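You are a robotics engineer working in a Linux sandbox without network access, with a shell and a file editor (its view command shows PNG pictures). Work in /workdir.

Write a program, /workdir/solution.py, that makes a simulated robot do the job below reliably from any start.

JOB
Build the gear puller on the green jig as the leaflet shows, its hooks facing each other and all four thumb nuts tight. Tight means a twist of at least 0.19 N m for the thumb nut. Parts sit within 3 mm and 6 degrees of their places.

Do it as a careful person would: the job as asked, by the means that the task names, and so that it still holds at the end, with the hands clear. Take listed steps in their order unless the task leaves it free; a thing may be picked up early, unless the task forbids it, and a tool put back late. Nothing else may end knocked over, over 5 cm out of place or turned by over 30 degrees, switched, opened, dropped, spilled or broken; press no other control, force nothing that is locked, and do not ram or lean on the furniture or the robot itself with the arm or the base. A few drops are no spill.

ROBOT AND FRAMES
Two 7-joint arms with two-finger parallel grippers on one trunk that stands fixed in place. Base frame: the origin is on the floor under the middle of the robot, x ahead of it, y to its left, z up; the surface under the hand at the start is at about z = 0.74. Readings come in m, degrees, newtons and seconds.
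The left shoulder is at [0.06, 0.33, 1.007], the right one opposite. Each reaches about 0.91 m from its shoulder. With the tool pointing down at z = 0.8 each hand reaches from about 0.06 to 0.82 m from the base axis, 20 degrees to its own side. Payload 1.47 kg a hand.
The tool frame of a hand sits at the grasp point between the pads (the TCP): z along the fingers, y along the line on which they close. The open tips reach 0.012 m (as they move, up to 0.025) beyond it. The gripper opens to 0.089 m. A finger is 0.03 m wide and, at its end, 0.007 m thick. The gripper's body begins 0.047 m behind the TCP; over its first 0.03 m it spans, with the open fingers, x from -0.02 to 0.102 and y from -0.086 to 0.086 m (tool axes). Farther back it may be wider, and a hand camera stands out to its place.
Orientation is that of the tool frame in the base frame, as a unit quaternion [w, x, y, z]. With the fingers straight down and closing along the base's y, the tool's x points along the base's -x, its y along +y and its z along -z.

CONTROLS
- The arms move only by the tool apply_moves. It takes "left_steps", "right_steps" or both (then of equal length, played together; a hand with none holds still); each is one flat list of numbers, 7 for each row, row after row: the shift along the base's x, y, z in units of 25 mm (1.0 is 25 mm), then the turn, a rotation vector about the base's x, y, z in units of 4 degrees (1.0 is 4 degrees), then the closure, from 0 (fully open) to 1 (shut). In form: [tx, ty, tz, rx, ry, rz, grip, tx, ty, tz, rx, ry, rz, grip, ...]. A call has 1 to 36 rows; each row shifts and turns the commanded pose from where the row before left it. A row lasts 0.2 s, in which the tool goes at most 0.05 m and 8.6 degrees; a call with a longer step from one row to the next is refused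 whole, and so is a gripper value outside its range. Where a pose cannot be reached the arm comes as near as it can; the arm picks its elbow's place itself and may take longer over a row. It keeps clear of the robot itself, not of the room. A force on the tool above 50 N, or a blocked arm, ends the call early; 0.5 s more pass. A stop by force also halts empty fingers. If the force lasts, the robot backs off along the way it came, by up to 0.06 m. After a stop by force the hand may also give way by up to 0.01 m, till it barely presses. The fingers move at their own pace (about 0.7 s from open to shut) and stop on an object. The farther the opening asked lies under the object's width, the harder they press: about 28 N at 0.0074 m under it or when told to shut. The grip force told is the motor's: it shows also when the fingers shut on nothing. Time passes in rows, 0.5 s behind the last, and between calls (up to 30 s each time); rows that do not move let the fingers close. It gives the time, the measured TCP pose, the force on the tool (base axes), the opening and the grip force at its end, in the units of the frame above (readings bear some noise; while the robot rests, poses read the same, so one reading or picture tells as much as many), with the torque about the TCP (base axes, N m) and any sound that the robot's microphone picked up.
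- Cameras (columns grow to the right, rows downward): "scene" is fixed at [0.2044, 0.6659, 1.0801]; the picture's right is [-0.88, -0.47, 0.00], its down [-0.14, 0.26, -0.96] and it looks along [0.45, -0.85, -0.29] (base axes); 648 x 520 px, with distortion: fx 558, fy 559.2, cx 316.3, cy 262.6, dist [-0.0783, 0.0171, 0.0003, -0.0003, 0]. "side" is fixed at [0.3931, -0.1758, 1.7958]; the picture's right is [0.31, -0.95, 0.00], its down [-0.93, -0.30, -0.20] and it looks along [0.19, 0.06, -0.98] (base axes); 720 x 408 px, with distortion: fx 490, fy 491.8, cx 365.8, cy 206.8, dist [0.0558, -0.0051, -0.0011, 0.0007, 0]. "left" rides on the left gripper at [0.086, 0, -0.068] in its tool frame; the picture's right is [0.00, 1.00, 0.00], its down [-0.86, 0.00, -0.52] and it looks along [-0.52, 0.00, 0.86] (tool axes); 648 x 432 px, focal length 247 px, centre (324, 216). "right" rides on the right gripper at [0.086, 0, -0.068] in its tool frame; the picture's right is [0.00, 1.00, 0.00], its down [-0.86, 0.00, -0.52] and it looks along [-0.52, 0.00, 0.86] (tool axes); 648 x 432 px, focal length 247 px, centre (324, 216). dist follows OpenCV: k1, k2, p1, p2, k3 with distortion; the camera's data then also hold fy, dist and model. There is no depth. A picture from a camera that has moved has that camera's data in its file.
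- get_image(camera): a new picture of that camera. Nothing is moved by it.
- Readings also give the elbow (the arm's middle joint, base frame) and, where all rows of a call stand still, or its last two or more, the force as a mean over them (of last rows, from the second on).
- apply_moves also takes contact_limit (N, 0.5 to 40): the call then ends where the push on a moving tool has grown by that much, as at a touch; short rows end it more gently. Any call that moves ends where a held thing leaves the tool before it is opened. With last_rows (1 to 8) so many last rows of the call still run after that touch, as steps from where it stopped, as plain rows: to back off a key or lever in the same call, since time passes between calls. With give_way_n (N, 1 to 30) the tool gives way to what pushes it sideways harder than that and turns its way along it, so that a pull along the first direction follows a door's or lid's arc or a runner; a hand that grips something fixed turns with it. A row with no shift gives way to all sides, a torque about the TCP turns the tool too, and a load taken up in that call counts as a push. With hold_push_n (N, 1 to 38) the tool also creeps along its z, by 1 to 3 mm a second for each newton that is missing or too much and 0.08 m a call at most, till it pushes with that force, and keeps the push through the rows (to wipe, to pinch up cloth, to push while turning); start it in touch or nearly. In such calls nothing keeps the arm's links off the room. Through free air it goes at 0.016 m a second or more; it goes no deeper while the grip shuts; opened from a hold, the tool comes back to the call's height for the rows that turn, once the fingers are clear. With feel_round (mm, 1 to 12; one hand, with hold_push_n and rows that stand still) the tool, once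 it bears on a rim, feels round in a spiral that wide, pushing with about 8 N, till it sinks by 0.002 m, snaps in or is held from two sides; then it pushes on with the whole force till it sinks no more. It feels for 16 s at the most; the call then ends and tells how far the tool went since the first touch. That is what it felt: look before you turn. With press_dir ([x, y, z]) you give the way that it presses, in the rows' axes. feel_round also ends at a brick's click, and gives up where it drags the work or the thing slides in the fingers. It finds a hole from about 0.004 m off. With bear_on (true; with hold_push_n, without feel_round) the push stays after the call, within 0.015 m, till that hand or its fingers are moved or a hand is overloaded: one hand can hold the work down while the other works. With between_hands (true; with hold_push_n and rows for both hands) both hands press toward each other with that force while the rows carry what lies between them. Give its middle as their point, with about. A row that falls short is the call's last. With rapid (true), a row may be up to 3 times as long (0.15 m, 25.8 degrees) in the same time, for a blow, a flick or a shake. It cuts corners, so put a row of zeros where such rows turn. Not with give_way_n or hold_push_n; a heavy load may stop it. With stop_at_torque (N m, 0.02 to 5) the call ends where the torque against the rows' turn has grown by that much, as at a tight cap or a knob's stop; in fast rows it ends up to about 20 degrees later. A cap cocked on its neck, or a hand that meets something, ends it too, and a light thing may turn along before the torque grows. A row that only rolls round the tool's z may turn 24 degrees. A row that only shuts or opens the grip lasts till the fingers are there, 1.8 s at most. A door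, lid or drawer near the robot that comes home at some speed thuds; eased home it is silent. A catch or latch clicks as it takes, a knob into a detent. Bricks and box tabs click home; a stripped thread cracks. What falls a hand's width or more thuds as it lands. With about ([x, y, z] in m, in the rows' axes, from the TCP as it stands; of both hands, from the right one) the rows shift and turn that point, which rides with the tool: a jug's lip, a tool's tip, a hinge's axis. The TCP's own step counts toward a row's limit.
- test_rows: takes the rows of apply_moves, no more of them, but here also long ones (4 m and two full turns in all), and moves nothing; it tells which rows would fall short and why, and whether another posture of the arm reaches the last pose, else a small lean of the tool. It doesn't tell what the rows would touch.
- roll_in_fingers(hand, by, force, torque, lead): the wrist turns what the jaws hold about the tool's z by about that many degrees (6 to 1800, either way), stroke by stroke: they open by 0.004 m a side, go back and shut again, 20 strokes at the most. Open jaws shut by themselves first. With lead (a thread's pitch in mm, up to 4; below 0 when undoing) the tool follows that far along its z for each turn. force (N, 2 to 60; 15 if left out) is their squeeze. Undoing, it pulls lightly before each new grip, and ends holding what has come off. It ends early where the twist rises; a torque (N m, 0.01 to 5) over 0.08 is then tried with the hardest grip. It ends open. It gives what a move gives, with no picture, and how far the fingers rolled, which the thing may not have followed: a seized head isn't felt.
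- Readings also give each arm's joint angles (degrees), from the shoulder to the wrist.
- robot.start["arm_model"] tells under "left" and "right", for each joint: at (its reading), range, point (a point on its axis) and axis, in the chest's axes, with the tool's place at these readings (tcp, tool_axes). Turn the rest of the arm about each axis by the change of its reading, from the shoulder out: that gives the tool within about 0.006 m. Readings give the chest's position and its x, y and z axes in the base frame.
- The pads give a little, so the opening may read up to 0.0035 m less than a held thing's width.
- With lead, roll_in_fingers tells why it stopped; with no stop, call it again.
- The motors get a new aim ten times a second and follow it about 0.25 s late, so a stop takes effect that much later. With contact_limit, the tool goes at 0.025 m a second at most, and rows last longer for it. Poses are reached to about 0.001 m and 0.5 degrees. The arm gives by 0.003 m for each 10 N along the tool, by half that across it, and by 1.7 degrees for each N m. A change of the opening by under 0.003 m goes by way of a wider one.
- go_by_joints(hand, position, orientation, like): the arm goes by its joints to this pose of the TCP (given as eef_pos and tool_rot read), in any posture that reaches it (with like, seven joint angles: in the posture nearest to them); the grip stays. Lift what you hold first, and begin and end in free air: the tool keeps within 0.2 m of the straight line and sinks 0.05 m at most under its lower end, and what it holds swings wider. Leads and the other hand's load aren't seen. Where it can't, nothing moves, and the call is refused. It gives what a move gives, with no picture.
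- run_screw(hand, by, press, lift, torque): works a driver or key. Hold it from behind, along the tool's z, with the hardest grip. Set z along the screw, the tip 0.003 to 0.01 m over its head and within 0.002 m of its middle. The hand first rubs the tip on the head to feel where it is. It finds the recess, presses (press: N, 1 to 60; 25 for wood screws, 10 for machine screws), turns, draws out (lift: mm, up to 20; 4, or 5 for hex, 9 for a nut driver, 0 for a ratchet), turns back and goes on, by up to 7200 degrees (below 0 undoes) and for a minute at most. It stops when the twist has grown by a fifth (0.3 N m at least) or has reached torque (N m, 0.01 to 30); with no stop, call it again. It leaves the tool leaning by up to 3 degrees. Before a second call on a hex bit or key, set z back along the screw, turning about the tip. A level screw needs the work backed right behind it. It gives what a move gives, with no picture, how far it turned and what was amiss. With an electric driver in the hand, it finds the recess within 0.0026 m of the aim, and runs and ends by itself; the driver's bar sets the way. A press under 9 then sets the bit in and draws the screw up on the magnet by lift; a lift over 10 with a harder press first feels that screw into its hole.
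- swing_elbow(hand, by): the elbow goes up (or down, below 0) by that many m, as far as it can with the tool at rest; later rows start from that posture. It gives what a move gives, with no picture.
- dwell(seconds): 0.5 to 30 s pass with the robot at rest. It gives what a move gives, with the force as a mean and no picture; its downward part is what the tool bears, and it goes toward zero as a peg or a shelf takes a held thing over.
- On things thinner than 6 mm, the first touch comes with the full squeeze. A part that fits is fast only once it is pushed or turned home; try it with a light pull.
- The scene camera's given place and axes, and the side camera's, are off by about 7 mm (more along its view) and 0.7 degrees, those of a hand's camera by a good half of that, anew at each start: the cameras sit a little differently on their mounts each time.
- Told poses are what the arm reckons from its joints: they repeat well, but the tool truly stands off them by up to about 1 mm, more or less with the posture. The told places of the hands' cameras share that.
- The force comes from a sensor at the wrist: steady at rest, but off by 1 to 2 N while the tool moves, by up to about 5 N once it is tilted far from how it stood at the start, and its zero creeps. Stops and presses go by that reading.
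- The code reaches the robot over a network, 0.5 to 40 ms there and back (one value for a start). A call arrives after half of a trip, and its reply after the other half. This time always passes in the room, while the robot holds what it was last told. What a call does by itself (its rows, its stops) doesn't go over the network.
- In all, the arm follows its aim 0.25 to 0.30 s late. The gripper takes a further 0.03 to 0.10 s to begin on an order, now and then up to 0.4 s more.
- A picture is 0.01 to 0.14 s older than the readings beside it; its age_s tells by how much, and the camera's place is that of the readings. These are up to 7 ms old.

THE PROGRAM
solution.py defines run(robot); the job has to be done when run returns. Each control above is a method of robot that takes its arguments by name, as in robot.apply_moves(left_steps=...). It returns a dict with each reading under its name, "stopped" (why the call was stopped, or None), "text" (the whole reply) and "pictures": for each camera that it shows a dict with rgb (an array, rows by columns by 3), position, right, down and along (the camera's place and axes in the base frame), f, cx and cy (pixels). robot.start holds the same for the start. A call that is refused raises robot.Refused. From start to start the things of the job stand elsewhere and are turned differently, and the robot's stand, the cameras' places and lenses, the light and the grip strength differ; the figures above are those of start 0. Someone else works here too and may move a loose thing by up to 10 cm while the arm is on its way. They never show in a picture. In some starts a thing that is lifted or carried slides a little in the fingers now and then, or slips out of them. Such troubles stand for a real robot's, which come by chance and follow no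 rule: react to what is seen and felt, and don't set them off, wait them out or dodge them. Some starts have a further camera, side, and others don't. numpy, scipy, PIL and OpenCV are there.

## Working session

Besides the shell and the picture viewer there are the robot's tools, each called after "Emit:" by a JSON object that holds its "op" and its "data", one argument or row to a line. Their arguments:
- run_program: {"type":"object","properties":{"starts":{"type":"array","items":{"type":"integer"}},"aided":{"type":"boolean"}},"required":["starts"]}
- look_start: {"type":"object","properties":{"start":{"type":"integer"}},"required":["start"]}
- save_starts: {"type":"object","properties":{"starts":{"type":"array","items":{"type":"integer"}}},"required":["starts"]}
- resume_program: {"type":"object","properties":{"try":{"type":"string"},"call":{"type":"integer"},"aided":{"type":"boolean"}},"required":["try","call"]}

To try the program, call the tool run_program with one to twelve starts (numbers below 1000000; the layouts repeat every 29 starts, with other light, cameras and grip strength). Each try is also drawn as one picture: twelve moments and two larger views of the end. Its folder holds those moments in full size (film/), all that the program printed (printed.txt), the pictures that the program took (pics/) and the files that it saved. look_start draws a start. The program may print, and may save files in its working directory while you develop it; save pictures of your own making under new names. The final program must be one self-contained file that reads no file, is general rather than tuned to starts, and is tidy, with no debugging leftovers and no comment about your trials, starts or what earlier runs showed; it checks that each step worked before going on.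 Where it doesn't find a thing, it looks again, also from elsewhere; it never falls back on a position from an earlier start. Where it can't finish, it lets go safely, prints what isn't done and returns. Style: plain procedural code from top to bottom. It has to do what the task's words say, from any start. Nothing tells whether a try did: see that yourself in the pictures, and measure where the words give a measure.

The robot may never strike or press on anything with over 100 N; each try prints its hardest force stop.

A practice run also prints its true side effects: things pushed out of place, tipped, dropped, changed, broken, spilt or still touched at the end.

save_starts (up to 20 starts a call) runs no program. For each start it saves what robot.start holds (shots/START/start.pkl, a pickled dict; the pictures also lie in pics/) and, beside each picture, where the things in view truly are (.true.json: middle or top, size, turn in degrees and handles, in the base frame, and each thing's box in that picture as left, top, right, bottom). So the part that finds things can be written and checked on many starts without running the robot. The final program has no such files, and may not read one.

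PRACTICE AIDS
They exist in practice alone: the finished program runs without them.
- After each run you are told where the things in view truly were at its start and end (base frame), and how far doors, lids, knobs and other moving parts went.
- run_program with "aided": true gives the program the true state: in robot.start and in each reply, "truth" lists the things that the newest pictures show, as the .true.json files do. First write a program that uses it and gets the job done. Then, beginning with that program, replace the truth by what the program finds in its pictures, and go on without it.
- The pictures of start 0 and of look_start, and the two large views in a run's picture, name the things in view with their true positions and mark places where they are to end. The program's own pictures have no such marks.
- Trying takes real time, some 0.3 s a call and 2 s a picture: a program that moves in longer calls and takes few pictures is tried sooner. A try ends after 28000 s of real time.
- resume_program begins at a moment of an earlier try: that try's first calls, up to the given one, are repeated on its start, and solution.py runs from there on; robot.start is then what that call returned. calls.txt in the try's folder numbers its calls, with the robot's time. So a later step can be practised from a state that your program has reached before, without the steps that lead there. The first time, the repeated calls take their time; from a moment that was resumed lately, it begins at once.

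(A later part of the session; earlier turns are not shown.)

```bash
cd /workdir && cat src/h_handle.py && cat exp_drag2.py
```

```text
# ---------------------------------------------------------------- picking up, turning over and putting down

def neighbours(job, thing):
    return [(SHAPES[other["kind"]], other["pose"]) for other in everything(job)
            if other is not thing and length(place_of(other) - place_of(thing)) < 0.15]


def check_place(job, picture, part):
    """Fits a loose part anew. Gives whether it lies as was thought; if it isn't there at all, it is searched for.

    A flat strap is never taken for an edgewise one here, since from its end that looks like any straight edge.
    """
    old, others = dict(part), neighbours(job, part)
    kinds = ["strap"] if old["kind"] == "strap" else [kind for kind in LIES if family(kind) == family(old["kind"])]
    fits = [(*fit_thing([picture], kind, old["pose"] @ flat(0, 0, 0, more), (7, 4, 2, 1.5), others), kind)
            for kind in kinds for more in LOOKS[kind].get("close", [0])]
    bonus = {kind: looks.get("favour", 0) - looks.get("handicap", 0) + 0.05 * (kind == old["kind"]) for kind, looks in LOOKS.items()}
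    place, found, kind = max(fits, key=lambda item: item[1] + bonus[item[2]])
    log(job, "check", kind, found, [round(float(item[1]), 2) for item in fits], show(place), "was", old["kind"], show(old["pose"]), view=(kind, place))  #DBG
    if found < (0.27 if family(kind) == "bolt" else 0.34):
        place, found = fit_thing([picture], kind, place, (7, 4, 2, 1.5), others, free=True)
        log(job, "   free", found, show(place))  #DBG
        if found < 0.45:
            forget(job, part)
            job["mistakes"].append(part)
            look_for(job, place_of(part)[:2])
            return False
    if looks_reversed(picture, kind, place):
        log(job, "REVERSED")  #DBG
        part["kind"], part["pose"] = other_way(kind, place)
        return False
    part.update(kind=kind, pose=place)
    return kind == old["kind"] and length(place_of(part) - place_of(old)) < 4 * MM


def is_held(job, hold):
    return job["grip"][hold["hand"]] == 1 and opening_of(job, hold["hand"]) > max(hold["width"] - 5 * MM, MM)


def has_slid(job, picture, hold):
    """Looks whether the held part has slid or turned between the pads, and if so takes note of its new pose."""
    pads, kind = pose((0, 0, tip_reach(hold["width"]) - 0.006)), hold["part"]["kind"]

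    def fit_from(start, spread, spans):
        def moved(values):
            return pads @ pose(start[:3] + values[:3], start[3:] + values[3:]) @ inverse(pads) @ hold["held"]

        term = (picture, SHAPES[kind], lambda v: inverse(picture["mount"]) @ moved(v), [picture["fingers"]])
        values, found, _ = fit([term], spread, spans)
        return moved(values), found[0]

    _, before = fit_from(np.zeros(6), (0.3 * MM, 0.2 * MM, 0.3 * MM, 0.4, 0.4, 0.4), (2, 1.5))
    held, found = max((fit_from(np.array([0, 0, drop * MM, 0, pitch, 0]), (3 * MM, 0.4 * MM, 3 * MM, 2, 6, 2), (7, 4, 2, 1.5))
                       for drop, pitch in product((0, 6), (0, 12, -12))), key=lambda item: item[1])
    shown = visible_edges(picture, SHAPES[kind], inverse(picture["mount"]) @ held, [picture["fingers"]])
    new, old = (to_pixels(picture, apply(inverse(picture["mount"]) @ frame, SHAPES[kind]["points"][shown])) for frame in (held, hold["held"]))
    shift = np.percentile(np.linalg.norm(new - old, axis=1), 75) if len(shown) else 0
    slid = shift > 4 and found > max(0.33, before * (2 if kind in ("bolt", "nut") else 1.35))
    log(job, "SLID" if slid else "held", kind, before, found, shift, show(held), "was", show(hold["held"]), "op", opening_of(job, hold["hand"]) / MM, view=(kind, picture["tool"] @ held))  #DBG
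    if slid:
        hold["held"] = held
    return slid


def let_go(job, hand, opening, rise=0.04):
    work_fingers(job, hand, opening)
    lift(job, hand, rise)


def grip_at(job, hand, tool, grasp):
    """Lowers the open fingers to a grasp, feeling for the floor if they have to come near it, and shuts them.

    From a wide opening they shut fully only once they have met the part, so that a miss sweeps nothing along.
    """
    feel_floor, width = 0 < grasp["low"] < MM, grasp["width"]
    if lower(job, hand, raised(tool, 0.004 * feel_floor), 0.005, 5) > 2 * MM:
        return False
    if feel_floor:
        floor = lower(job, hand, raised(tool, -0.005), 0.0007, 2) - 0.005
        log(job, "touch", floor / MM)  #DBG
        send(job, hand, [raised(tool, np.clip(floor, -0.002, 0.002) + 0.0008)])
    for opening in [width - 0.008, 0] if width > 0.03 else [0]:
        work_fingers(job, hand, opening)
        if not -2.5 * MM < opening_of(job, hand) - width < (2.5 if grasp["use"] == "seat" else 5) * MM:
            return False
    return True


def way_out(job, part, tool, width):
    """The sideways steps that take a gripped part out from under whatever lies over it."""
    def is_free(shift, rises):
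        return depths(np.vstack([points + shift + UP * rise * MM for rise in rises]), everything(job)).max() < 1.5 * MM

    maps, points, ways = relief(job), points_of(part), at_height(arc(0.003), 0)
    for count in range(10):
        ways = [way for way in ways if is_free(way * count, [1])
                and crowding(maps, shifted(tool, way * count + UP * MM), gripper_points(width, width)) < np.inf]
        for way in ways:
            if is_free(way * count, range(4, 30, 4)):
                return [way * (step + 1) + UP * MM for step in range(count)]
    return []


def pick(job, plan):
    """Takes a part as planned and lifts it. Gives the hold, or None if the fingers didn't get it."""
    part, hand, grasp = plan["part"], plan["hand"], plan["grasp"]
    planned, hover = part["pose"] @ grasp["tool"], max(0.04, TABLE + 0.056 - part["pose"][2, 3] - max(grasp["low"], 0))
    log(job, "PICK", part["kind"], hand, plan["direct"], plan["cost"], show(planned), plan["opening"], grasp["low"])  #DBG
    set_opening(job, hand, max(plan["opening"], 0.06))
    if not travel(job, hand, raised(planned, hover)):
        part.setdefault("failed", []).append(planned)
        return None
    if not check_place(job, take_picture(job, hand), part):
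        return None
    tool = part["pose"] @ grasp["tool"]
    if part["kind"] == "bolt":
        tool = swung(tool, part["pose"][:3, 3], turn_between(tool, planned)[2])
    work_fingers(job, hand, plan["opening"])
    if not grip_at(job, hand, tool, grasp):
        log(job, "MISSED", opening_of(job, hand))  #DBG
        let_go(job, hand, plan["opening"], hover)
        part.setdefault("failed", []).append(planned)
        return None
    forget(job, part)
    x, _, z = (inverse(tool_of(job, hand)) @ tool)[:3, 3]
    sag = 2 * length((apply(tool, (0, 0, tip_reach(grasp["width"]) - 0.008)) - place_of(part))[:2])
    log(job, "   out", len(way_out(job, part, tool, grasp["width"])))  #DBG
    send(job, hand, [shifted(job["aim"][hand], shift) for shift in way_out(job, part, tool, grasp["width"])], contact_limit=6)
    lift(job, hand, hover)
    return {"part": dict(part), "hand": hand, "width": grasp["width"], "sag": sag,
            "held": pose((x, 0, z)) @ inverse(tool) @ part["pose"]}


def carry(job, hold, target):
    """Takes a held part over everything on the table until the tool is at the target. Gives whether it got there."""
    hand, corners = hold["hand"], SHAPES[hold["part"]["kind"]]["corners"]
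    hanging = max(tool[2, 3] - apply(tool @ hold["held"], corners)[:, 2].min() for tool in (job["aim"][hand], target))
    way = crossing(job, hand, target, TABLE + 0.06 + hanging + hold["sag"])
    return is_held(job, hold) and move(job, hand, *way, target) and is_held(job, hold)


def put_down(job, hold, step):
    """Leaves a held part on the table where it is easy to take again. Gives whether it got there."""
    hand, part = hold["hand"], hold["part"]
    place, opening = plan_put_down(job, hold, step)
    tool = tool_to_leave(hold, place)
    log(job, "PUT DOWN", part["kind"], show(place), show(tool))  #DBG
    if not carry(job, hold, risen(hand, tool, 0.03 + hold["sag"])):
        return False
    if lower(job, hand, raised(tool, 0.006), 0.004, 6) < 2 * MM and is_held(job, hold):
        lower(job, hand, raised(tool, -0.005), 0.001, 3)
    log(job, "touch", (tool_of(job, hand) - tool)[2, 3] / MM)  #DBG
    let_go(job, hand, opening)
    job["loose"].append({"kind": part["kind"], "pose": place, "moves": part.get("moves", 0) + 1})
    return True


def drag_out(job, nut):
    """Drags a nut that the fingers can't get round into the open. Gives whether there was room to try."""
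    cost, hand, tool, way = plan_drag(job, nut)
    log(job, "DRAG", nut["kind"], show(nut["pose"]), cost, hand, show(tool), way / MM)  #DBG
    if cost == np.inf:
        return False
    set_opening(job, hand, 0)
    if travel(job, hand, raised(tool, 0.04)) and lower(job, hand, raised(tool, 0.005), 0.004, 5) < 2 * MM:
        lower(job, hand, raised(tool, -0.002), 0.0007, 2)
        log(job, "touch", (tool_of(job, hand) - tool)[:3, 3] / MM)  #DBG
        send(job, hand, [shifted(job["aim"][hand], way * share) for share in np.linspace(0, 1, 16)[1:]], contact_limit=8)
    let_go(job, hand, 0.004)
    return True


def hand_over(job, hold, held, wanted):
    """Turns a part over by passing it to the other hand. If that hand misses it, the hold stays as it was."""
    giver, taker, tools = hold["hand"], OTHER_HAND[hold["hand"]], meeting(hold["hand"], held, wanted)
    if not tools or not carry(job, hold, tools[0]):
        return
    back, width = pose((0, 0, -0.06)), TAKING_OVER[family(wanted)][0]["width"]
    set_opening(job, taker, width + 0.018)
    if move(job, taker, tools[1] @ back) and not glide(job, taker, tools[1], step=0.01):
        work_fingers(job, taker, 0)
        log(job, "TAKEN", opening_of(job, taker))  #DBG
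        if abs(opening_of(job, taker) - width) < 4 * MM:
            hold.update(hand=taker, width=width, held=inverse(tools[1]) @ tools[0] @ held)
            hold["part"]["kind"] = wanted
    free = OTHER_HAND[hold["hand"]]
    work_fingers(job, free, width + 0.018)
    glide(job, free, job["aim"][free] @ back, step=0.015)
    park(job, free)


def turn_over(job, hold, wanted, grasp):
    """Gets a held part the right way up: a strap or a lying part by the way it is put down, any other with both hands."""
    kind = hold["part"]["kind"]
    held = hold["held"] @ flat(0, 0, 0, grasp["side"] * (kind == "upturned nut")) @ LIES[kind] @ inverse(LIES[wanted])
    if wanted == "strap":
        hold["held"], hold["part"]["kind"] = hold["held"] @ TOPPLED, wanted
    elif kind.startswith("lying"):
        hold["held"], hold["part"]["kind"] = held, wanted
    else:
        hand_over(job, hold, held, wanted)


import zlib
def true_at(job, hand, name, near):
    take_picture(job, hand)
    T = [t for t in job["truth"] if t["name"].endswith(name)]
    t = min(T, key=lambda t: length(np.array(t["centre"]) - near))
    return np.array(t["centre"]), t["yaw"], t["tilt"]
def try_drag(job, hand, name, a, hole, way, side, tilt, lean, force):
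    fingers = gripper_points(0.0, 0.0)
    tool = pointing(side, tilt, lean); tool = shifted(tool, hole - UP * .0015 - min(apply(tool, fingers), key=lambda p: p[2]))
    set_opening(job, hand, 0)
    travel(job, hand, raised(tool, .03))
    lower(job, hand, raised(tool, .004), .004, 5)
    high = lower(job, hand, raised(tool, -.003), .0007, 2) - .003
    start = job["aim"][hand]
    if force:
        send(job, hand, [start] * 3 + [shifted(start, way * k / 12) for k in range(1, 13)], hold_push_n=force, press_dir=[0, 0, -1])
    else:
        send(job, hand, [shifted(start, way * k / 12 - UP * .001) for k in range(0, 13)], contact_limit=10)
    F, end = job["reading"][hand + "_force"], (tool_of(job, hand) - tool)[:3, 3] - way
    job["aim"][hand] = tool_of(job, hand)
    lift(job, hand, .035)
    set_opening(job, hand, .06); lift(job, hand, .02)
    b = true_at(job, hand, name, a[0] + way / 2)
    up = tool[:3, 2] * -1
    log(job, "DRAG", name, "f", force, "t", tilt, lean, "rel %d" % wrapped(azimuth(way) - azimuth(up)), "high %.1f" % (high / MM), "end", end / MM, "got %.0f" % ((b[0] - a[0]) @ unit(way) / MM), "tilt", a[2], b[2], np.array(F))
    return b
def onto_jig(job, kind, place):
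    step = next(s for s in leaflet_steps() if s["kind"] == kind)
    for _ in range(4):
        plan = plan_fetch(job, [p for p in job["loose"] if p["kind"] == kind], step)
        hold = pick(job, plan)
        if not hold: continue
        tool = max((place @ flat(0, 0, 0, y) @ inverse(hold["held"]) for y in range(0, 360, 180 if kind == "strap" else 15)), key=lambda t: t[0, 0])
        if not carry(job, hold, raised(tool, .03)): release(job, hold["hand"]); continue
        lower(job, hold["hand"], raised(tool, -.003), .002, 3)
        let_go(job, hold["hand"], hold["width"] + .03)
        return hold["hand"]
def run(robot):
    job = {"robot": robot, "reading": robot.start, "grip": dict.fromkeys(HANDS, 0.0), "mount": dict.fromkeys(HANDS, MOUNT),
           "leaflet": flat(2, 0, TABLE), "fixtures": [], "seated": [], "loose": [], "mistakes": [], "earlier": []}
    job["aim"] = {hand: tool_of(job, hand) for hand in HANDS}
    rng = np.random.default_rng(zlib.crc32(robot.start["pictures"]["left"]["rgb"].tobytes()))
    take_stock(job); J = job["jig"]["pose"]; n = int(rng.integers(6))
    variants = [(t, l, f) for f in (3, 0) for t, l in ((20, 16), (35, 16), (35, 28))]
    for name, y0, count in (("nut", -.05, 6), ("nut", 0, 6), ("strap", .055, 5)):
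        place = J @ flat(.045 if name == "nut" else .03, y0, 0); hand = onto_jig(job, name, place)
        a = true_at(job, hand, name, place[:3, 3])
        for k in range(count):
            n += 1; tilt, lean, force = variants[n % 6]
            way = np.array([-.035 if a[0][0] > J[0, 3] + .025 else .035, 0, 0])
            hole = np.array([*a[0][:2], JIG_TOP + (.015 if name == "nut" else .004)])
            if name == "strap":
                d = np.array([np.cos(np.radians(a[1])), np.sin(np.radians(a[1])), 0]) * .0275
                hole += d * np.sign(d @ way); way *= .6
            a = try_drag(job, hand, name, a, hole, way, azimuth(hole - SHOULDER[hand]) + rng.uniform(-80, 80), tilt, lean * rng.choice([-1, 1]), force)
            if 8 < a[2] < 172 or abs(a[0][2] - place[2, 3]) > .012: break
```

```bash
cd /workdir && cat src/i_seat.py
```

```text
# ---------------------------------------------------------------- seating parts on the jig

def refit_jig(job, picture, hold):
    """Fits the jig and what is seated on it anew, as this hand sees it from here."""
    jig = job["jig"]["pose"]
    things = [job["jig"]] + job["seated"]
    covers = [(SHAPES[thing["kind"]], picture["view"] @ thing["pose"]) for thing in things]
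    in_hand = [picture["fingers"], (SHAPES[hold["part"]["kind"]], inverse(picture["mount"]) @ hold["held"])]

    def change(values):
        return jig @ flat(values[0], values[1], 0, values[2]) @ inverse(jig)

    terms = [(picture, SHAPES[thing["kind"]], lambda v, at=thing["pose"]: picture["view"] @ change(v) @ at,
              in_hand + covers[:number] + covers[number + 1:]) for number, thing in enumerate(things)]
    values, found, _ = fit(terms, (2 * MM, 2 * MM, 0.5))
    for thing in things:
        thing["pose"] = change(values) @ thing["pose"]
    log(job, "jig", found, show(job["jig"]["pose"]), view=[(t["kind"], t["pose"]) for t in things])  #DBG


def sink(job, hold, tool, allowed):
    """Lowers a held part onto its seat, feeling round for the way in if it stops high. Gives how high it stays."""
    hand = hold["hand"]
    high = lower(job, hand, raised(tool, -0.004), 0.0015, 4) - 0.004
    log(job, "down", (tool_of(job, hand) - tool)[:3, 3] / MM)  #DBG
    if high > allowed and is_held(job, hold):
        send(job, hand, [job["aim"][hand]] * 3, hold_push_n=8, feel_round=2 if high < 0.0045 else 3, press_dir=[0, 0, -1])
        log(job, "FELT", [l for l in job["reading"]["text"].split("\n") if not l.startswith(("left_", "right_", "chest", "truth"))])  #DBG
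        job["aim"][hand] = tool_of(job, hand)
        lift(job, hand, 0.002)
        high = lower(job, hand, raised(job["aim"][hand], (tool - job["aim"][hand])[2, 3] - 0.004), 0.0015, 4) - 0.004
        log(job, "down", (tool_of(job, hand) - tool)[:3, 3] / MM)  #DBG
    return high


def is_on_seat(job, picture, part, least):
    place, found = fit_thing([picture], part["kind"], part["pose"], others=neighbours(job, part))
    log(job, "seated", part["kind"], found, show(inverse(part["pose"]) @ place), view=(part["kind"], place))  #DBG
    is_there = found > least and length(middle_of(part["kind"], place) - place_of(part)) < 3 * MM
    return is_there and not looks_reversed(picture, part["kind"], place)


def looks_seated(job, hand, part):
    """Whether a part that has been let go of is seen on its seat, from where the hand is or else from elsewhere."""
    for away in (None, (-0.04, 0), (0, 0.05 * SIDE[hand])):
        picture = take_picture(job, hand) if away is None else look_over(job, hand, [place_of(part)[:2] + away], 0.97)[0]
        if is_on_seat(job, picture, part, 0.36):
            return True
    return False


def check_jig(job):
    """Looks whether the bolts and straps are still on their seats, and searches for those that have been knocked off."""
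    middle, seated = job["jig"]["pose"][:2, 3], job["seated"]
    pictures = look_near(job, middle, NEAR_SPOTS[0])
    job["seated"] = [part for part in seated if any(is_on_seat(job, picture, part, 0.4) for picture in pictures)]
    log(job, "CHECKED JIG", len(seated), len(job["seated"]))  #DBG
    if len(job["seated"]) < len(seated):
        look_for(job, middle)


def seat_part(job, hold, step):
    """Puts a held part on its seat and lets go. Gives whether it is there; if not, it is still held or has been lost.

    A nut that slides down its bolt without meeting the thread is upside down.
    """
    hand, part, seat, depth = hold["hand"], hold["part"], step["seat"], step["depth"]
    allowed = 0.0087 if part["kind"] == "nut" else 0.002
    for _ in range(4):
        cost, place, opening = best_seating(relief(job), hand, part["kind"], job["jig"]["pose"] @ seat, hold["held"], hold["width"])
        on_jig = inverse(job["jig"]["pose"]) @ place
        log(job, "SEAT", part["kind"], cost, show(place @ inverse(hold["held"])))  #DBG
        if cost == np.inf or not carry(job, hold, raised(place @ inverse(hold["held"]), depth + 0.009)):
            return False
        picture = take_picture(job, hand)
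        if has_slid(job, picture, hold):
            continue
        refit_jig(job, picture, hold)
        tool = job["jig"]["pose"] @ on_jig @ inverse(hold["held"])
        send(job, hand, [raised(tool, depth + rise) for rise in (0.007, 0.005, 0.003)])
        high = sink(job, hold, tool, allowed) if is_held(job, hold) else np.inf
        if not is_held(job, hold):
            return False
        if part["kind"] == "nut" and high < 0.004:
            part["kind"] = "upturned nut"
            lift(job, hand, depth + 0.009 - high)
            return False
        if high < max(allowed, depth - 0.006):
            part = {**part, "pose": job["jig"]["pose"] @ on_jig, "step": step}
            if part["kind"] == "nut":
                part["tight"] = screw_down(job, hold, part["pose"], high)
            let_go(job, hand, opening)
            if not looks_seated(job, hand, part):
                return False
            job["seated"].append(part)
            return True
        lift(job, hand, depth + 0.009 - high)
        if part["kind"] == "bolt":
            hold["held"] = hold["held"] @ flat(0, 0, 0, 20)
    return False


# ---------------------------------------------------------------- screwing the nuts down

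NUT_GAP = 0.031
RESISTING, SNUG, TIGHT, FIRM = 0.08, 0.13, 0.19, 0.26


def stroke_for(job, hold, place):
    """The longest clockwise stroke about a nut that the arm has room for: the tool's pose at its start, and its angle."""
    hand, axis, points = hold["hand"], place[:3, 3], gripper_points(NUT_GAP, hold["width"])
    maps, tool, room = relief(job), place @ inverse(hold["held"]), {1: 0, -1: 0}
    for sense in room:
        while room[sense] < 330 and tool_cost(maps, hand, swung(tool, axis, sense * (room[sense] + 6)), points) < np.inf:
            room[sense] += 6
    return {"hand": hand, "axis": axis, "start": swung(tool, axis, room[1]), "angle": room[1] + room[-1],
            "pace": 24 if tool[2, 2] < -0.998 else 8}


def twist(job, stroke, end, pace, lead=0.0, **options):
    """Turns the tool about the nut to an angle of its stroke, sinking by lead a turn. Gives whether a torque stopped it."""
    def angle_now():
        return (azimuth(stroke["start"][:, 0]) - azimuth(job["aim"][stroke["hand"]][:, 0]) + 15) % 360 - 15

    begin = angle_now()
    angles = np.linspace(begin, end, int(abs(end - begin) / pace) + 2)[1:]
    poses = [raised(swung(stroke["start"], stroke["axis"], -angle), max(stroke["high"] - lead * (angle - begin) / 360, -MM))
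             for angle in angles]
    stopped = send(job, stroke["hand"], poses, rapid=pace > 8, **options)
    stroke["high"] -= lead * (angle_now() - begin) / 360
    return "torque" in (stopped or "")


def regrip(job, stroke, back_to):
    """Opens, turns back and grips the nut again. Gives the twist that the new grip itself puts on it."""
    hand = stroke["hand"]
    work_fingers(job, hand, NUT_GAP)
    twist(job, stroke, back_to, stroke["pace"])
    free = job["reading"][hand + "_moment"][2]
    work_fingers(job, hand, 0)
    return job["reading"][hand + "_moment"][2] - free


def tighten(job, stroke, goal, pace):
    """One slow stroke with a new grip. Gives whether the nut stood up to this twist before the pads slipped."""
    end = min(stroke["angle"], 150)
    preload = regrip(job, stroke, max(end - 12 * pace, 0))
    felt = twist(job, stroke, end, pace, stop_at_torque=round(goal - min(preload, 0.1), 3))
    log(job, "tighten", goal, preload, felt, nut_truth(job, stroke))  #DBG
    return felt


def screw_down(job, hold, place, high):
    """Runs a nut down from the bolt's tip and tightens it. Gives whether it is felt to be tight.

    A weak grip slips before the nut is firm, but each such stroke takes it a little further.
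    """
    stroke, firm = {**stroke_for(job, hold, place), "high": high}, 0
    log(job, "STROKE", stroke["angle"], stroke["pace"])  #DBG
    for _ in range(60):
        resists = twist(job, stroke, stroke["angle"], stroke["pace"], THREAD_PITCH * MM, stop_at_torque=RESISTING)
        if not is_held(job, hold):
            return False
        log(job, "stroke", resists, stroke["high"] / MM, nut_truth(job, stroke))  #DBG
        if (resists and stroke["high"] < 0.001) or stroke["high"] < -0.005:
            break
        regrip(job, stroke, 0)
    if not any(tighten(job, stroke, SNUG, 3) for _ in range(50)):
        return False
    for _ in range(9 if job["reading"][hold["hand"] + "_finger_force"] > 25 else 15):
        firm += tighten(job, stroke, FIRM, 3)
        if firm == 2:
            return True
    return any(tighten(job, stroke, TIGHT, 2) for _ in range(20))


# ---------------------------------------------------------------- the job

MOST_TRIES = 28


def leaflet_steps():
    """The leaflet's steps in order: the kind of part, its seat on the jig, and how deep it sinks to get there."""
    def step(kind, point, side, z, yaw=0.0):
        depth = BOLT_HEAD if kind == "bolt" else BOLT_LENGTH - BOLT_HEAD - z
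        return {"kind": kind, "seat": flat(point[0] * MM, side * point[1] * MM, z * MM, side * yaw), "depth": depth * MM, "tries": 0}

    def straps(z):
        return [step("strap", (FAR_POCKET + NEAR_POCKET) / 2, side, z, azimuth(FAR_POCKET - NEAR_POCKET)) for side in (1, -1)]

    pockets = list(product((FAR_POCKET, NEAR_POCKET), (1, -1)))
    return ([step("bolt", point, side, -BOLT_HEAD, 30) for point, side in pockets]
            + straps(0)
            + [step("yoke", FAR_POCKET, 0, STRAP_THICK)]
            + [step(hand + " leg", NEAR_POCKET, side, STRAP_THICK, -1.8) for hand, side in SIDE.items()]
            + straps(STRAP_THICK + LEG_THICK)
            + [step("nut", point, side, 2 * STRAP_THICK + LEG_THICK) for point, side in pockets])


def plans_to_clear(job, steps, thing, gap):
    """Plans that move the other loose parts away that lie within this gap of a thing."""
    for part in job["loose"]:
        if family(part["kind"]) != family(thing["kind"]) and cdist(points_of(part)[:, :2], points_of(thing)[:, :2]).min() < gap:
            step = min(steps, key=lambda step: (step["kind"] != part["kind"], family(step["kind"]) != family(part["kind"])))
            yield plan_fetch(job, [part], step, only_move=True)


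def plans_for(job, steps):
    """Plans that serve the first of the steps, the most pressing first.

    Before the yoke goes on, parts are moved that would end up under its spindle. A part that has fallen over or onto
    something comes before those that lie ready. If none can be taken, their neighbours are moved away.
    """
    wanted = steps[0]["kind"]
    parts = [part for part in job["loose"] if family(part["kind"]) == family(wanted) and len(part.get("failed", [])) < 4]
    if wanted == "yoke":
        yield from plans_to_clear(job, steps, {"kind": wanted, "pose": job["jig"]["pose"] @ steps[0]["seat"]}, 0.015)
    astray = [[part] for part in parts if part["kind"] in FALLEN or part["pose"][2, 3] not in (TABLE, RAIL_TOP)]
    ready = [part for part in parts if part["kind"] == wanted]
    for group in astray + ([ready] if ready else [[part] for part in parts]):
        yield plan_fetch(job, group, steps[0])
    for part in parts:
        yield from plans_to_clear(job, steps, part, 0.025)


def try_plan(job, plan):
    """Fetches a part as planned and seats it, or else leaves it in a better place. If it gets lost, it is searched for.

    Until the yoke holds them down, whatever falls on the jig or is taken off it may knock the seated parts out.
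    """
    hold, step = pick(job, plan), plan["step"]
    places = [place_of(plan["part"])[:2]]
    if hold and plan["direct"] and hold["part"]["kind"] != step["kind"]:
        turn_over(job, hold, step["kind"], plan["grasp"])
    elif hold and plan["direct"] and seat_part(job, hold, step):
        hold = None
    if hold and not (is_held(job, hold) and put_down(job, hold, step)):
        log(job, "LOST", step["kind"])  #DBG
        places.append(job["aim"][hold["hand"]][:2, 3])
        release(job, hold["hand"])
        look_for(job, places[-1])
    at_jig = np.abs(places - job["jig"]["pose"][:2, 3]).max(axis=1).min() < 0.105
    if at_jig and job["seated"] and all(part["kind"] != "yoke" for part in job["seated"]):
        check_jig(job)


def open_steps(job):
    return [step for step in job["steps"] if all(part["step"] is not step for part in job["seated"])]


def assemble(job):
    """Takes the open steps in their order, until all are done or one has had as many tries as are sensible."""
    while (steps := open_steps(job)) and steps[0]["tries"] < MOST_TRIES:
        plan = next((plan for plan in plans_for(job, steps) if plan["cost"] < np.inf), None)
        if plan:
            steps[0]["tries"] += 1
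            try_plan(job, plan)
        else:
            log(job, "NO PLAN")  #DBG
            steps[0]["tries"] += MOST_TRIES / 4
            look_anew(job, family(steps[0]["kind"]))


def look_anew(job, name):
    """Searches again for the loose parts of this name, none of which could be taken. Nuts are dragged free first."""
    parts = [part for part in job["loose"] if family(part["kind"]) == name]
    for part in parts:
        forget(job, part)
        if not (part["kind"] in ("nut", "upturned nut") and part["pose"][2, 3] in FLOORS and drag_out(job, part)):
            job["mistakes"].append(part)
    look_for(job, place_of(parts[0])[:2] if parts else None)


def release(job, hand):
    """Sets down whatever the shut fingers still hold, right where they are, and opens them."""
    job["aim"][hand] = tool_of(job, hand)
    if job["grip"][hand] == 1:
        send(job, hand, [job["aim"][hand]] * 3)
        if opening_of(job, hand) > 2 * MM:
            lower(job, hand, raised(job["aim"][hand], TABLE - job["aim"][hand][2, 3]), 0.003, 4)
        let_go(job, hand, opening_of(job, hand) + 0.008, 0.02)


def run(robot):
    job = {"robot": robot, "reading": robot.start, "grip": dict.fromkeys(HANDS, 0.0), "mount": dict.fromkeys(HANDS, MOUNT),
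           "steps": leaflet_steps(), "leaflet": flat(2, 0, TABLE), "fixtures": [], "seated": [], "loose": [], "mistakes": [],
           "earlier": []}
    job["aim"] = {hand: tool_of(job, hand) for hand in HANDS}
    try:
        if take_stock(job):
            assemble(job)
    except robot.Refused as refusal:
        print("Stopped early:", refusal)
    for hand in HANDS:
        release(job, hand)
        park(job, hand)
    loose_nuts = sum(not part.get("tight", True) for part in job["seated"])
    if open_steps(job):
        print("Not done: these parts aren't in place:", ", ".join(step["kind"] for step in open_steps(job)))
    if loose_nuts:
        print("Not done: the full twist wasn't felt on", loose_nuts, "of the nuts.")
```

```bash
cd /workdir && cat src/e_arm.py src/g_stock.py
```

```text
# ---------------------------------------------------------------- moving the arms

HANDS = ("right", "left")
SIDE, OTHER_HAND = {"left": 1, "right": -1}, {"left": "right", "right": "left"}
SHOULDER = {"left": np.array([0.06, 0.33, 1.007]), "right": np.array([0.06, -0.33, 1.007])}
UPPER_ARM, FOREARM, HAND_LENGTH, WRIST_OFFSET = 0.2977, 0.3512, 0.247, 0.076
BODY_POINTS = np.array(list(product((-45, 115), (-45, 45), (-48, -100)))) * MM


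def pointing(side, tilt=0.0, lean=0.0):
    """A tool that points down, its camera towards the azimuth side, its fingers tilted that way and leaning across."""
    return pose(turn=(0, 0, side)) @ pose(turn=(0, -tilt, 0)) @ pose(turn=(180 + lean, 0, 0))


def reach(hand, tools):
    """For tool poses: the arm's length that is to spare (m) and the roll of the wrist (degrees)."""
    way, x, z = tools[..., :3, 3] - SHOULDER[hand], tools[..., :3, 0], tools[..., :3, 2]
    out = unit(way - (way * z).sum(axis=-1, keepdims=True) * z)
    spare = UPPER_ARM + FOREARM - np.linalg.norm(way - HAND_LENGTH * z - WRIST_OFFSET * out, axis=-1)
    return spare, np.degrees(np.arctan2((np.cross(out, x) * z).sum(axis=-1), (out * x).sum(axis=-1)))


def posture(hand, tool):
    """The joint angles that reach a pose with the elbow up and the hand in the plane of the arm."""
    way, z = tool[:3, 3] - SHOULDER[hand], tool[:3, 2]
    out = unit(way - (way @ z) * z)
    normal, wrist = np.cross(out, z), way - HAND_LENGTH * z - WRIST_OFFSET * out
    span = min(length(wrist), UPPER_ARM + FOREARM - 1e-6)
    rise = np.degrees(np.arccos((UPPER_ARM ** 2 + span ** 2 - FOREARM ** 2) / (2 * UPPER_ARM * span))) + 10.16
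    fall = np.degrees(np.arccos((FOREARM ** 2 + span ** 2 - UPPER_ARM ** 2) / (2 * FOREARM * span))) + 12.75
    upper, fore = (apply(pose(turn=-angle * normal), unit(wrist)) for angle in (rise, -fall))
    axes = Rotation.from_matrix(np.column_stack([np.cross(normal, upper), normal, upper]))
    first, second, third = axes.as_euler("ZYZ", degrees=True)
    if abs(third) > 90:
        first, second, third = wrapped(first + 180), -second, wrapped(third + 180)
    bend = np.degrees(np.arctan2(np.cross(fore, z) @ normal, fore @ z))
    sign = -SIDE[hand]
    return np.array([sign * first, second, sign * third, rise + fall, 0, bend, sign * reach(hand, tool)[1]])


def tool_of(job, hand):
    w, x, y, z = job["reading"][hand + "_tool_rot"]
    return pose(job["reading"][hand + "_eef_pos"], Rotation.from_quat([x, y, z, w]).as_rotvec(degrees=True))


def opening_of(job, hand):
    return job["reading"][hand + "_opening"]


def send(job, hand, poses, **options):
    """Leads the arm's aim through the poses, one to a row. Gives why the arm stopped early, or None."""
    for first in range(0, len(poses), 36):
        steps = []
        for target in poses[first:first + 36]:
            aim, job["aim"][hand] = job["aim"][hand], target
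            steps += [*(target - aim)[:3, 3] / 0.025, *turn_between(aim, target) / 4, job["grip"][hand]]
        job["reading"] = job["robot"].apply_moves(**{hand + "_steps": np.round(steps, 6).tolist()}, **options)
        log_reply(job, hand, "rows %d %s" % (len(steps) // 7, options or ""))  #DBG
        stopped = job["reading"]["stopped"] or ("out of reach" if "out of reach" in job["reading"]["text"] else None)
        if stopped:
            job["aim"][hand] = tool_of(job, hand)
            return stopped
    return None


def way_between(hand, start, end, step):
    """Poses on the straight line to the end, turning the way that keeps the wrist within its range."""
    def split(tool):
        swing = Rotation.align_vectors([tool[:3, 2]], [-UP])[0].as_rotvec(degrees=True)
        side = azimuth(pose(turn=-swing)[:3, :3] @ tool[:3, 0])
        return np.r_[tool[:3, 3], swing, wrapped(side - azimuth(tool[:3, 3] - SHOULDER[hand]))]

    def poses_at(shares):
        return [pose(row[:3], row[3:6]) @ pointing(row[6] + azimuth(row[:3] - SHOULDER[hand]))
                for row in first + np.outer(shares, last - first)]

    first, last, shares = split(start), split(end), np.linspace(0, 1, 25)
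    poses = poses_at(shares)
    rows = np.cumsum([0] + [max(length((b - a)[:3, 3]) / step, length(turn_between(a, b)) / 7.5) for a, b in zip(poses, poses[1:])])
    return poses_at(np.interp(np.linspace(0, rows[-1], int(rows[-1]) + 2)[1:], rows, shares))


def glide(job, hand, *targets, step=0.03):
    """Moves through free air. What the tool misses its target by is partly made up for in the next move."""
    poses = [job["aim"][hand]]
    for target in targets:
        poses += way_between(hand, poses[-1], target, step)
    stopped = send(job, hand, poses[1:])
    aim, tool = job["aim"][hand], tool_of(job, hand)
    miss, turn = (tool - aim)[:3, 3], turn_between(aim, tool)
    log(job, "   . miss", hand[0], miss / MM, turn, "spare", reach(hand, aim)[0] / MM)  #DBG
    share = 1.0 if length(miss) > 2 * MM or length(turn) > 1.5 else 0.25
    job["aim"][hand] = shifted(pose(aim[:3, 3], turn * share) @ pose(-aim[:3, 3]) @ aim, miss * share)
    return stopped


def move(job, hand, *targets, step=0.03):
    """Moves through the targets; stuck on the way, the arm goes up and over by its joints. Gives whether it got there."""
    stopped = glide(job, hand, *targets, step=step)
    if stopped and "left the tool" not in stopped:
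        log(job, "STUCK", stopped, job["reading"]["text"][-300:].replace("\n", " "))  #DBG
        glide(job, hand, risen(hand, job["aim"][hand], 0.05), drawn_in(job, hand, job["aim"][hand], 0.93))
        straighten_arm(job, hand, drawn_in(job, hand, targets[-1], 0.93))
        stopped = glide(job, hand, risen(hand, targets[-1], 0.04), targets[-1])
    return not stopped


def lower(job, hand, target, step, limit):
    """Goes straight down to the target, or until the tool meets something. Gives how high above it the tool ends."""
    height = (job["aim"][hand] - target)[2, 3]
    if length(turn_between(job["aim"][hand], target)) > 3 or length((job["aim"][hand] - target)[:2, 3]) > 0.005:
        glide(job, hand, raised(target, height))
    poses = [raised(target, rise) for rise in np.linspace(height, 0, int(abs(height) / step) + 2)[1:]]
    if send(job, hand, poses, contact_limit=limit):
        job["aim"][hand] = raised(target, (tool_of(job, hand) - target)[2, 3])
    return (tool_of(job, hand) - target)[2, 3]


def risen(hand, tool, by):
    """The tool straight above its place: by so much, or as far as the arm reaches."""
    while by > 0 and reach(hand, raised(tool, by))[0] < 0.002:
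        by -= 0.002
    return raised(tool, max(by, 0.0))


def lift(job, hand, by):
    glide(job, hand, risen(hand, job["aim"][hand], by), step=0.012)


def set_opening(job, hand, opening):
    job["grip"][hand] = float(np.clip(1 - opening / WIDE_OPEN, 0, 1))


def work_fingers(job, hand, opening):
    set_opening(job, hand, opening)
    send(job, hand, [job["aim"][hand]])


def straighten_arm(job, hand, tool):
    """Goes to a pose in free air by the joints, into the plain posture, if the arm can."""
    x, y, z, w = Rotation.from_matrix(tool[:3, :3]).as_quat().tolist()
    try:
        job["reading"] = job["robot"].go_by_joints(hand=hand, position=tool[:3, 3].tolist(), orientation=[w, x, y, z],
                                                   like=posture(hand, tool).tolist())
        job["aim"][hand] = tool_of(job, hand) if job["reading"]["stopped"] else tool
        log_reply(job, hand, "joints")  #DBG
    except job["robot"].Refused:
        log(job, "REFUSED joints", show(tool))  #DBG
        glide(job, hand, tool)


def parking(hand):
    return shifted(pointing(30 * SIDE[hand]), (0.36, 0.50 * SIDE[hand], 1.05))


def is_parked(job, hand):
    return length((job["aim"][hand] - parking(hand))[:3, 3]) < 0.02


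def drawn_in(job, hand, tool, height):
    """The tool at this height or above, drawn towards its shoulder until it is in easy reach and clear of the leaflet."""
    tool = raised(tool, max(0.0, height - tool[2, 3]))
    back = unit((SHOULDER[hand] - tool[:3, 3]) * [1, 1, 0]) * 0.005
    for _ in range(80):
        ahead, _, up = apply(inverse(job["leaflet"]) @ tool, BODY_POINTS).T
        if reach(hand, tool)[0] > 0.004 and (ahead < up / LEAFLET_SLOPE - 0.025).all():
            break
        tool = shifted(tool, back)
    return tool


def crossing(job, hand, target, height):
    """The poses by which the tool goes up, over everything on the table, and to above the target."""
    start = job["aim"][hand]
    if length((target - start)[:2, 3]) < 0.012 and length(turn_between(start, target)) < 12:
        return []
    ends = [risen(hand, tool, min(height - tool[2, 3], 0.06)) for tool in (start, target)]
    return [ends[0], drawn_in(job, hand, start, height), drawn_in(job, hand, target, height), ends[1]]


def park(job, hand):
    return is_parked(job, hand) or move(job, hand, *crossing(job, hand, parking(hand), 0.95)[:2], parking(hand), step=0.045)


def travel(job, hand, target):
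    """Takes the empty hand to a pose, with the other hand out of the way. Gives whether it got there."""
    way = crossing(job, hand, target, 0.89)
    if not park(job, OTHER_HAND[hand]) or (way and not move(job, hand, *way[:3], step=0.045)):
        return False
    if way and np.abs(job["reading"][hand + "_joint angles"] - posture(hand, way[2])).max() > 15:
        straighten_arm(job, hand, way[2])
    return move(job, hand, *way[3:], target)


def take_picture(job, hand):
    shot = job["robot"].get_image(camera=hand)
    job["truth"] = shot.get("truth")  #DBG
    shot = shot["pictures"][hand]
    picture = {"rgb": shot["rgb"], "smooth": cv2.GaussianBlur(shot["rgb"].astype(np.float32), (0, 0), 0.6),
               "f": shot["f"], "centre": np.array([shot["cx"], shot["cy"]]) - 0.5,
               "tool": tool_of(job, hand), "opening": opening_of(job, hand), "leaflet": job["leaflet"]}
    set_mount(picture, job["mount"][hand])
    log_picture(job, hand, picture)  #DBG
    return picture


# ---------------------------------------------------------------- taking stock

NEEDED = {"yoke": 1, "leg": 2, "nut": 4, "strap": 4, "bolt": 4}
LEAST_SCORE = {"yoke": 0.45, "leg": 0.45, "nut": 0.48, "strap": 0.42, "bolt": 0.4}
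FIRST_SPOTS = np.array([(0.42, 0.33), (0.58, 0.33), (0.74, 0.33), (0.74, 0.11), (0.58, 0.11), (0.42, 0.11)])
OTHER_SPOTS = np.array([(0.35, 0.22), (0.5, 0.4), (0.66, 0.4), (0.84, 0.38), (0.84, 0.2), (0.66, 0.22), (0.5, 0.22),
                        (0.35, 0.04), (0.5, 0.04), (0.66, 0.04), (0.8, 0.04)])
NEAR_SPOTS = [[(-0.07, 0), (0.03, 0.06), (0.03, -0.06)], [(-0.12, 0.07), (-0.12, -0.07), (-0.02, 0), (0.1, 0)]]


def look_over(job, hand, spots, height):
    """Pictures of each of the spots from above, with the fingers wide open."""
    pictures = []
    for x, y in spots:
        eye = np.clip(x, 0.42, 0.74)
        tool = pointing(0, 28 + np.degrees(np.arctan2(x - eye, height - TABLE)))
        set_opening(job, hand, WIDE_OPEN)
        travel(job, hand, drawn_in(job, hand, shifted(tool, (eye, y, height) - apply(tool, MOUNT[:3, 3])), 0))
        pictures.append(take_picture(job, hand))
    return pictures


def look_near(job, place, spots):
    return look_over(job, "left" if place[1] > 0 else "right", place + np.array(spots), 0.97)


def look_all_over(job, spots, height):
    return [picture for hand in HANDS for picture in look_over(job, hand, spots * [1, SIDE[hand]], height)]


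def survey(job):
    """Looks over the whole table with both hands, and learns how their cameras sit."""
    pictures = []
    for hand in HANDS:
        straighten_arm(job, hand, parking(hand))
    for hand in HANDS:
        own = look_over(job, hand, FIRST_SPOTS * [1, SIDE[hand]], 1.02)
        job["mount"][hand], found = camera_mount(own)
        log(job, "mount", hand, found, (inverse(MOUNT) @ job["mount"][hand])[:3, 3] / MM)  #DBG
        for picture in own:
            set_mount(picture, job["mount"][hand])
        pictures += own
    return pictures


def place_of(thing):
    return middle_of(thing["kind"], thing["pose"])


def points_of(thing):
    return apply(thing["pose"], SHAPES[thing["kind"]]["points"][::3])


def depths(points, things):
    """How deep each point lies in the table or in one of the things; below 0, how far outside it is."""
    solids = [solid @ inverse(thing["pose"]) for thing in things for solid in SHAPES[thing["kind"]]["solids"]]
    return np.max([TABLE - points[:, 2]] + [-(points @ solid[:, :3].T + solid[:, 3]).max(axis=1) for solid in solids], axis=0)


def coincides(thing, others):
    """Whether much of a thing's upper half lies in or on the others."""
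    points = points_of(thing)
    return (depths(points[points[:, 2] >= np.median(points[:, 2])], others) > -1.5 * MM).mean() > 0.3


def is_double(thing, other):
    """Whether a thing is only a like one that is known, taken to be at another height."""
    gaps = cdist(points_of(thing)[:, :2], points_of(other)[:, :2]).min(axis=1)
    return (family(thing["kind"]) == family(other["kind"]) and (gaps < 3.5 * MM).mean() > 0.75
            and abs(place_of(thing) - place_of(other))[2] < 0.016)


def lacking(job, kind):
    return NEEDED[family(kind)] - sum(family(part["kind"]) == family(kind) for part in job["seated"] + job["loose"])


def is_plausible(job, thing):
    """Whether something that looks like a part rests on what is there, and is neither a known thing nor inside one."""
    depth = depths(points_of(thing), everything(job))
    rests = depth.max() > -5 * MM or (thing["pose"][2, 3] == RAIL_TOP and not job["fixtures"])
    pierced = family(thing["kind"]) == "bolt" and depths(points_of(job["jig"]), [thing]).max() > 2.2 * MM
    known = coincides(thing, everything(job)) or any(is_double(thing, other) for other in everything(job))
    return rests and (depth > 3 * MM).mean() < 0.15 and not pierced and not known


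def add_parts(job, things, margin):
    """Adds the best of these things to the loose parts, as far as such parts are lacking and they score well by this margin."""
    def merit(thing):
        doubts = sum(other["kind"] == thing["kind"] and coincides(thing, [other]) for other in job["mistakes"])
        return thing["score"] - 0.08 * doubts - LEAST_SCORE[family(thing["kind"])]

    for thing in sorted(things, key=merit, reverse=True):
        if lacking(job, thing["kind"]) and merit(thing) > margin and is_plausible(job, thing):
            job["loose"].append(thing)
            log(job, "found", thing["kind"], thing["score"], show(thing["pose"]))  #DBG
        elif thing["score"] > 0.42 and job["reading"]["clock"] > 80 and not coincides(thing, job["seated"] + job["loose"]):  #DBG
            log(job, "   not", thing["kind"], thing["score"], show(thing["pose"]), is_plausible(job, thing))  #DBG


def work_place(job, near=None):
    """The window of the table round the jig where its parts may be, or the part of that near a place."""
    x, y, _ = job["jig"]["pose"][:3, 3]
    low, high = np.array([0.23, y - 0.475]), np.array([x + 0.38, y + 0.47])
    if near is not None:
        low, high = np.maximum(low, np.minimum(near, high) - 0.17), np.minimum(high, np.maximum(near, low) + 0.17)
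    return low[0], high[0], low[1], high[1]


def forget(job, part):
    job["loose"] = [other for other in job["loose"] if other is not part]


def forget_moved(job, pictures, middle):
    """Forgets the loose parts round a place that the pictures don't show where they were."""
    for part in [part for part in job["loose"] if length(place_of(part)[:2] - middle) < 0.12]:
        views = best_views(pictures, place_of(part))
        if views and all(fit_thing([view], part["kind"], part["pose"])[1] < 0.36 for view in views):
            log(job, "GONE", part["kind"], show(part["pose"]))  #DBG
            forget(job, part)


def look_for(job, near=None):
    """Searches for the lacking parts, however they lie: near a place first, then all over the table.

    Something that looks only a little like a part is taken for it when nothing better has turned up.
    """
    rounds, things = [(None, FIRST_SPOTS, 1.02, 0.03), (None, OTHER_SPOTS, 0.97, -0.03)], []
    if near is not None:
        rounds[:0] = [(near, spots, None, margin) for spots, margin in zip(NEAR_SPOTS, (0.1, 0.05))]
    for middle, spots, height, margin in rounds:
        if not any(lacking(job, name) for name in NEEDED):
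            return
        log(job, "LOOK", "ALL OVER" if middle is None else "NEAR", [name for name in NEEDED if lacking(job, name)], middle)  #DBG
        if middle is None:
            pictures = look_all_over(job, spots, height)
        else:
            pictures = look_near(job, middle, spots)
            forget_moved(job, pictures, middle)
        for kind in [kind for kind in LIES if lacking(job, kind)]:
            things += search(pictures, work_place(job, middle), kind, 12, earlier=job["earlier"] if kind in FALLEN else [])
        add_parts(job, things, margin)


def note_rest(job):
    """Takes note of the straps' rest, from the straps that lie on it."""
    straps = np.array([part["pose"][:3, 3] for part in job["loose"] if part["kind"] == "strap" and part["pose"][2, 3] == RAIL_TOP])
    if len(straps) > 1:
        along = np.linalg.svd(straps - straps.mean(axis=0))[2][0]
        job["fixtures"] = [{"kind": "rest", "pose": flat(*straps.mean(axis=0)[:2], TABLE, azimuth(along))}]


def find_jig(pictures):
    jigs = [jig for jig in search(pictures, (0.3, 0.9, -0.45, 0.45), "jig", 2, JIG_TOP) if jig["score"] > 0.45]
    return max(jigs, key=lambda jig: jig["score"], default=None)


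def take_stock(job):
    """Finds the jig, the leaflet, the parts and the straps' rest. Gives whether the jig is there."""
    pictures = survey(job)
    job["jig"] = find_jig(pictures)
    if not job["jig"]:
        pictures += look_all_over(job, OTHER_SPOTS, 1.02)
        job["jig"] = find_jig(pictures)
    if not job["jig"]:
        return False
    job["leaflet"] = leaflet_foot(pictures, job["jig"]["pose"])
    log(job, "jig", job["jig"]["score"], show(job["jig"]["pose"]), "leaflet", show(job["leaflet"]))  #DBG
    for picture in pictures:
        picture["leaflet"] = job["leaflet"]
    for name, count in NEEDED.items():
        kinds, floor = [kind for kind in LIES if family(kind) == name and kind not in FALLEN], RAIL_TOP if name == "strap" else TABLE
        add_parts(job, [thing for kind in kinds for thing in search(pictures, work_place(job), kind, 3 * count + 2, floor)], 0.05)
        note_rest(job)
    job["earlier"] = pictures
    look_for(job)
    note_rest(job)
    return True
```

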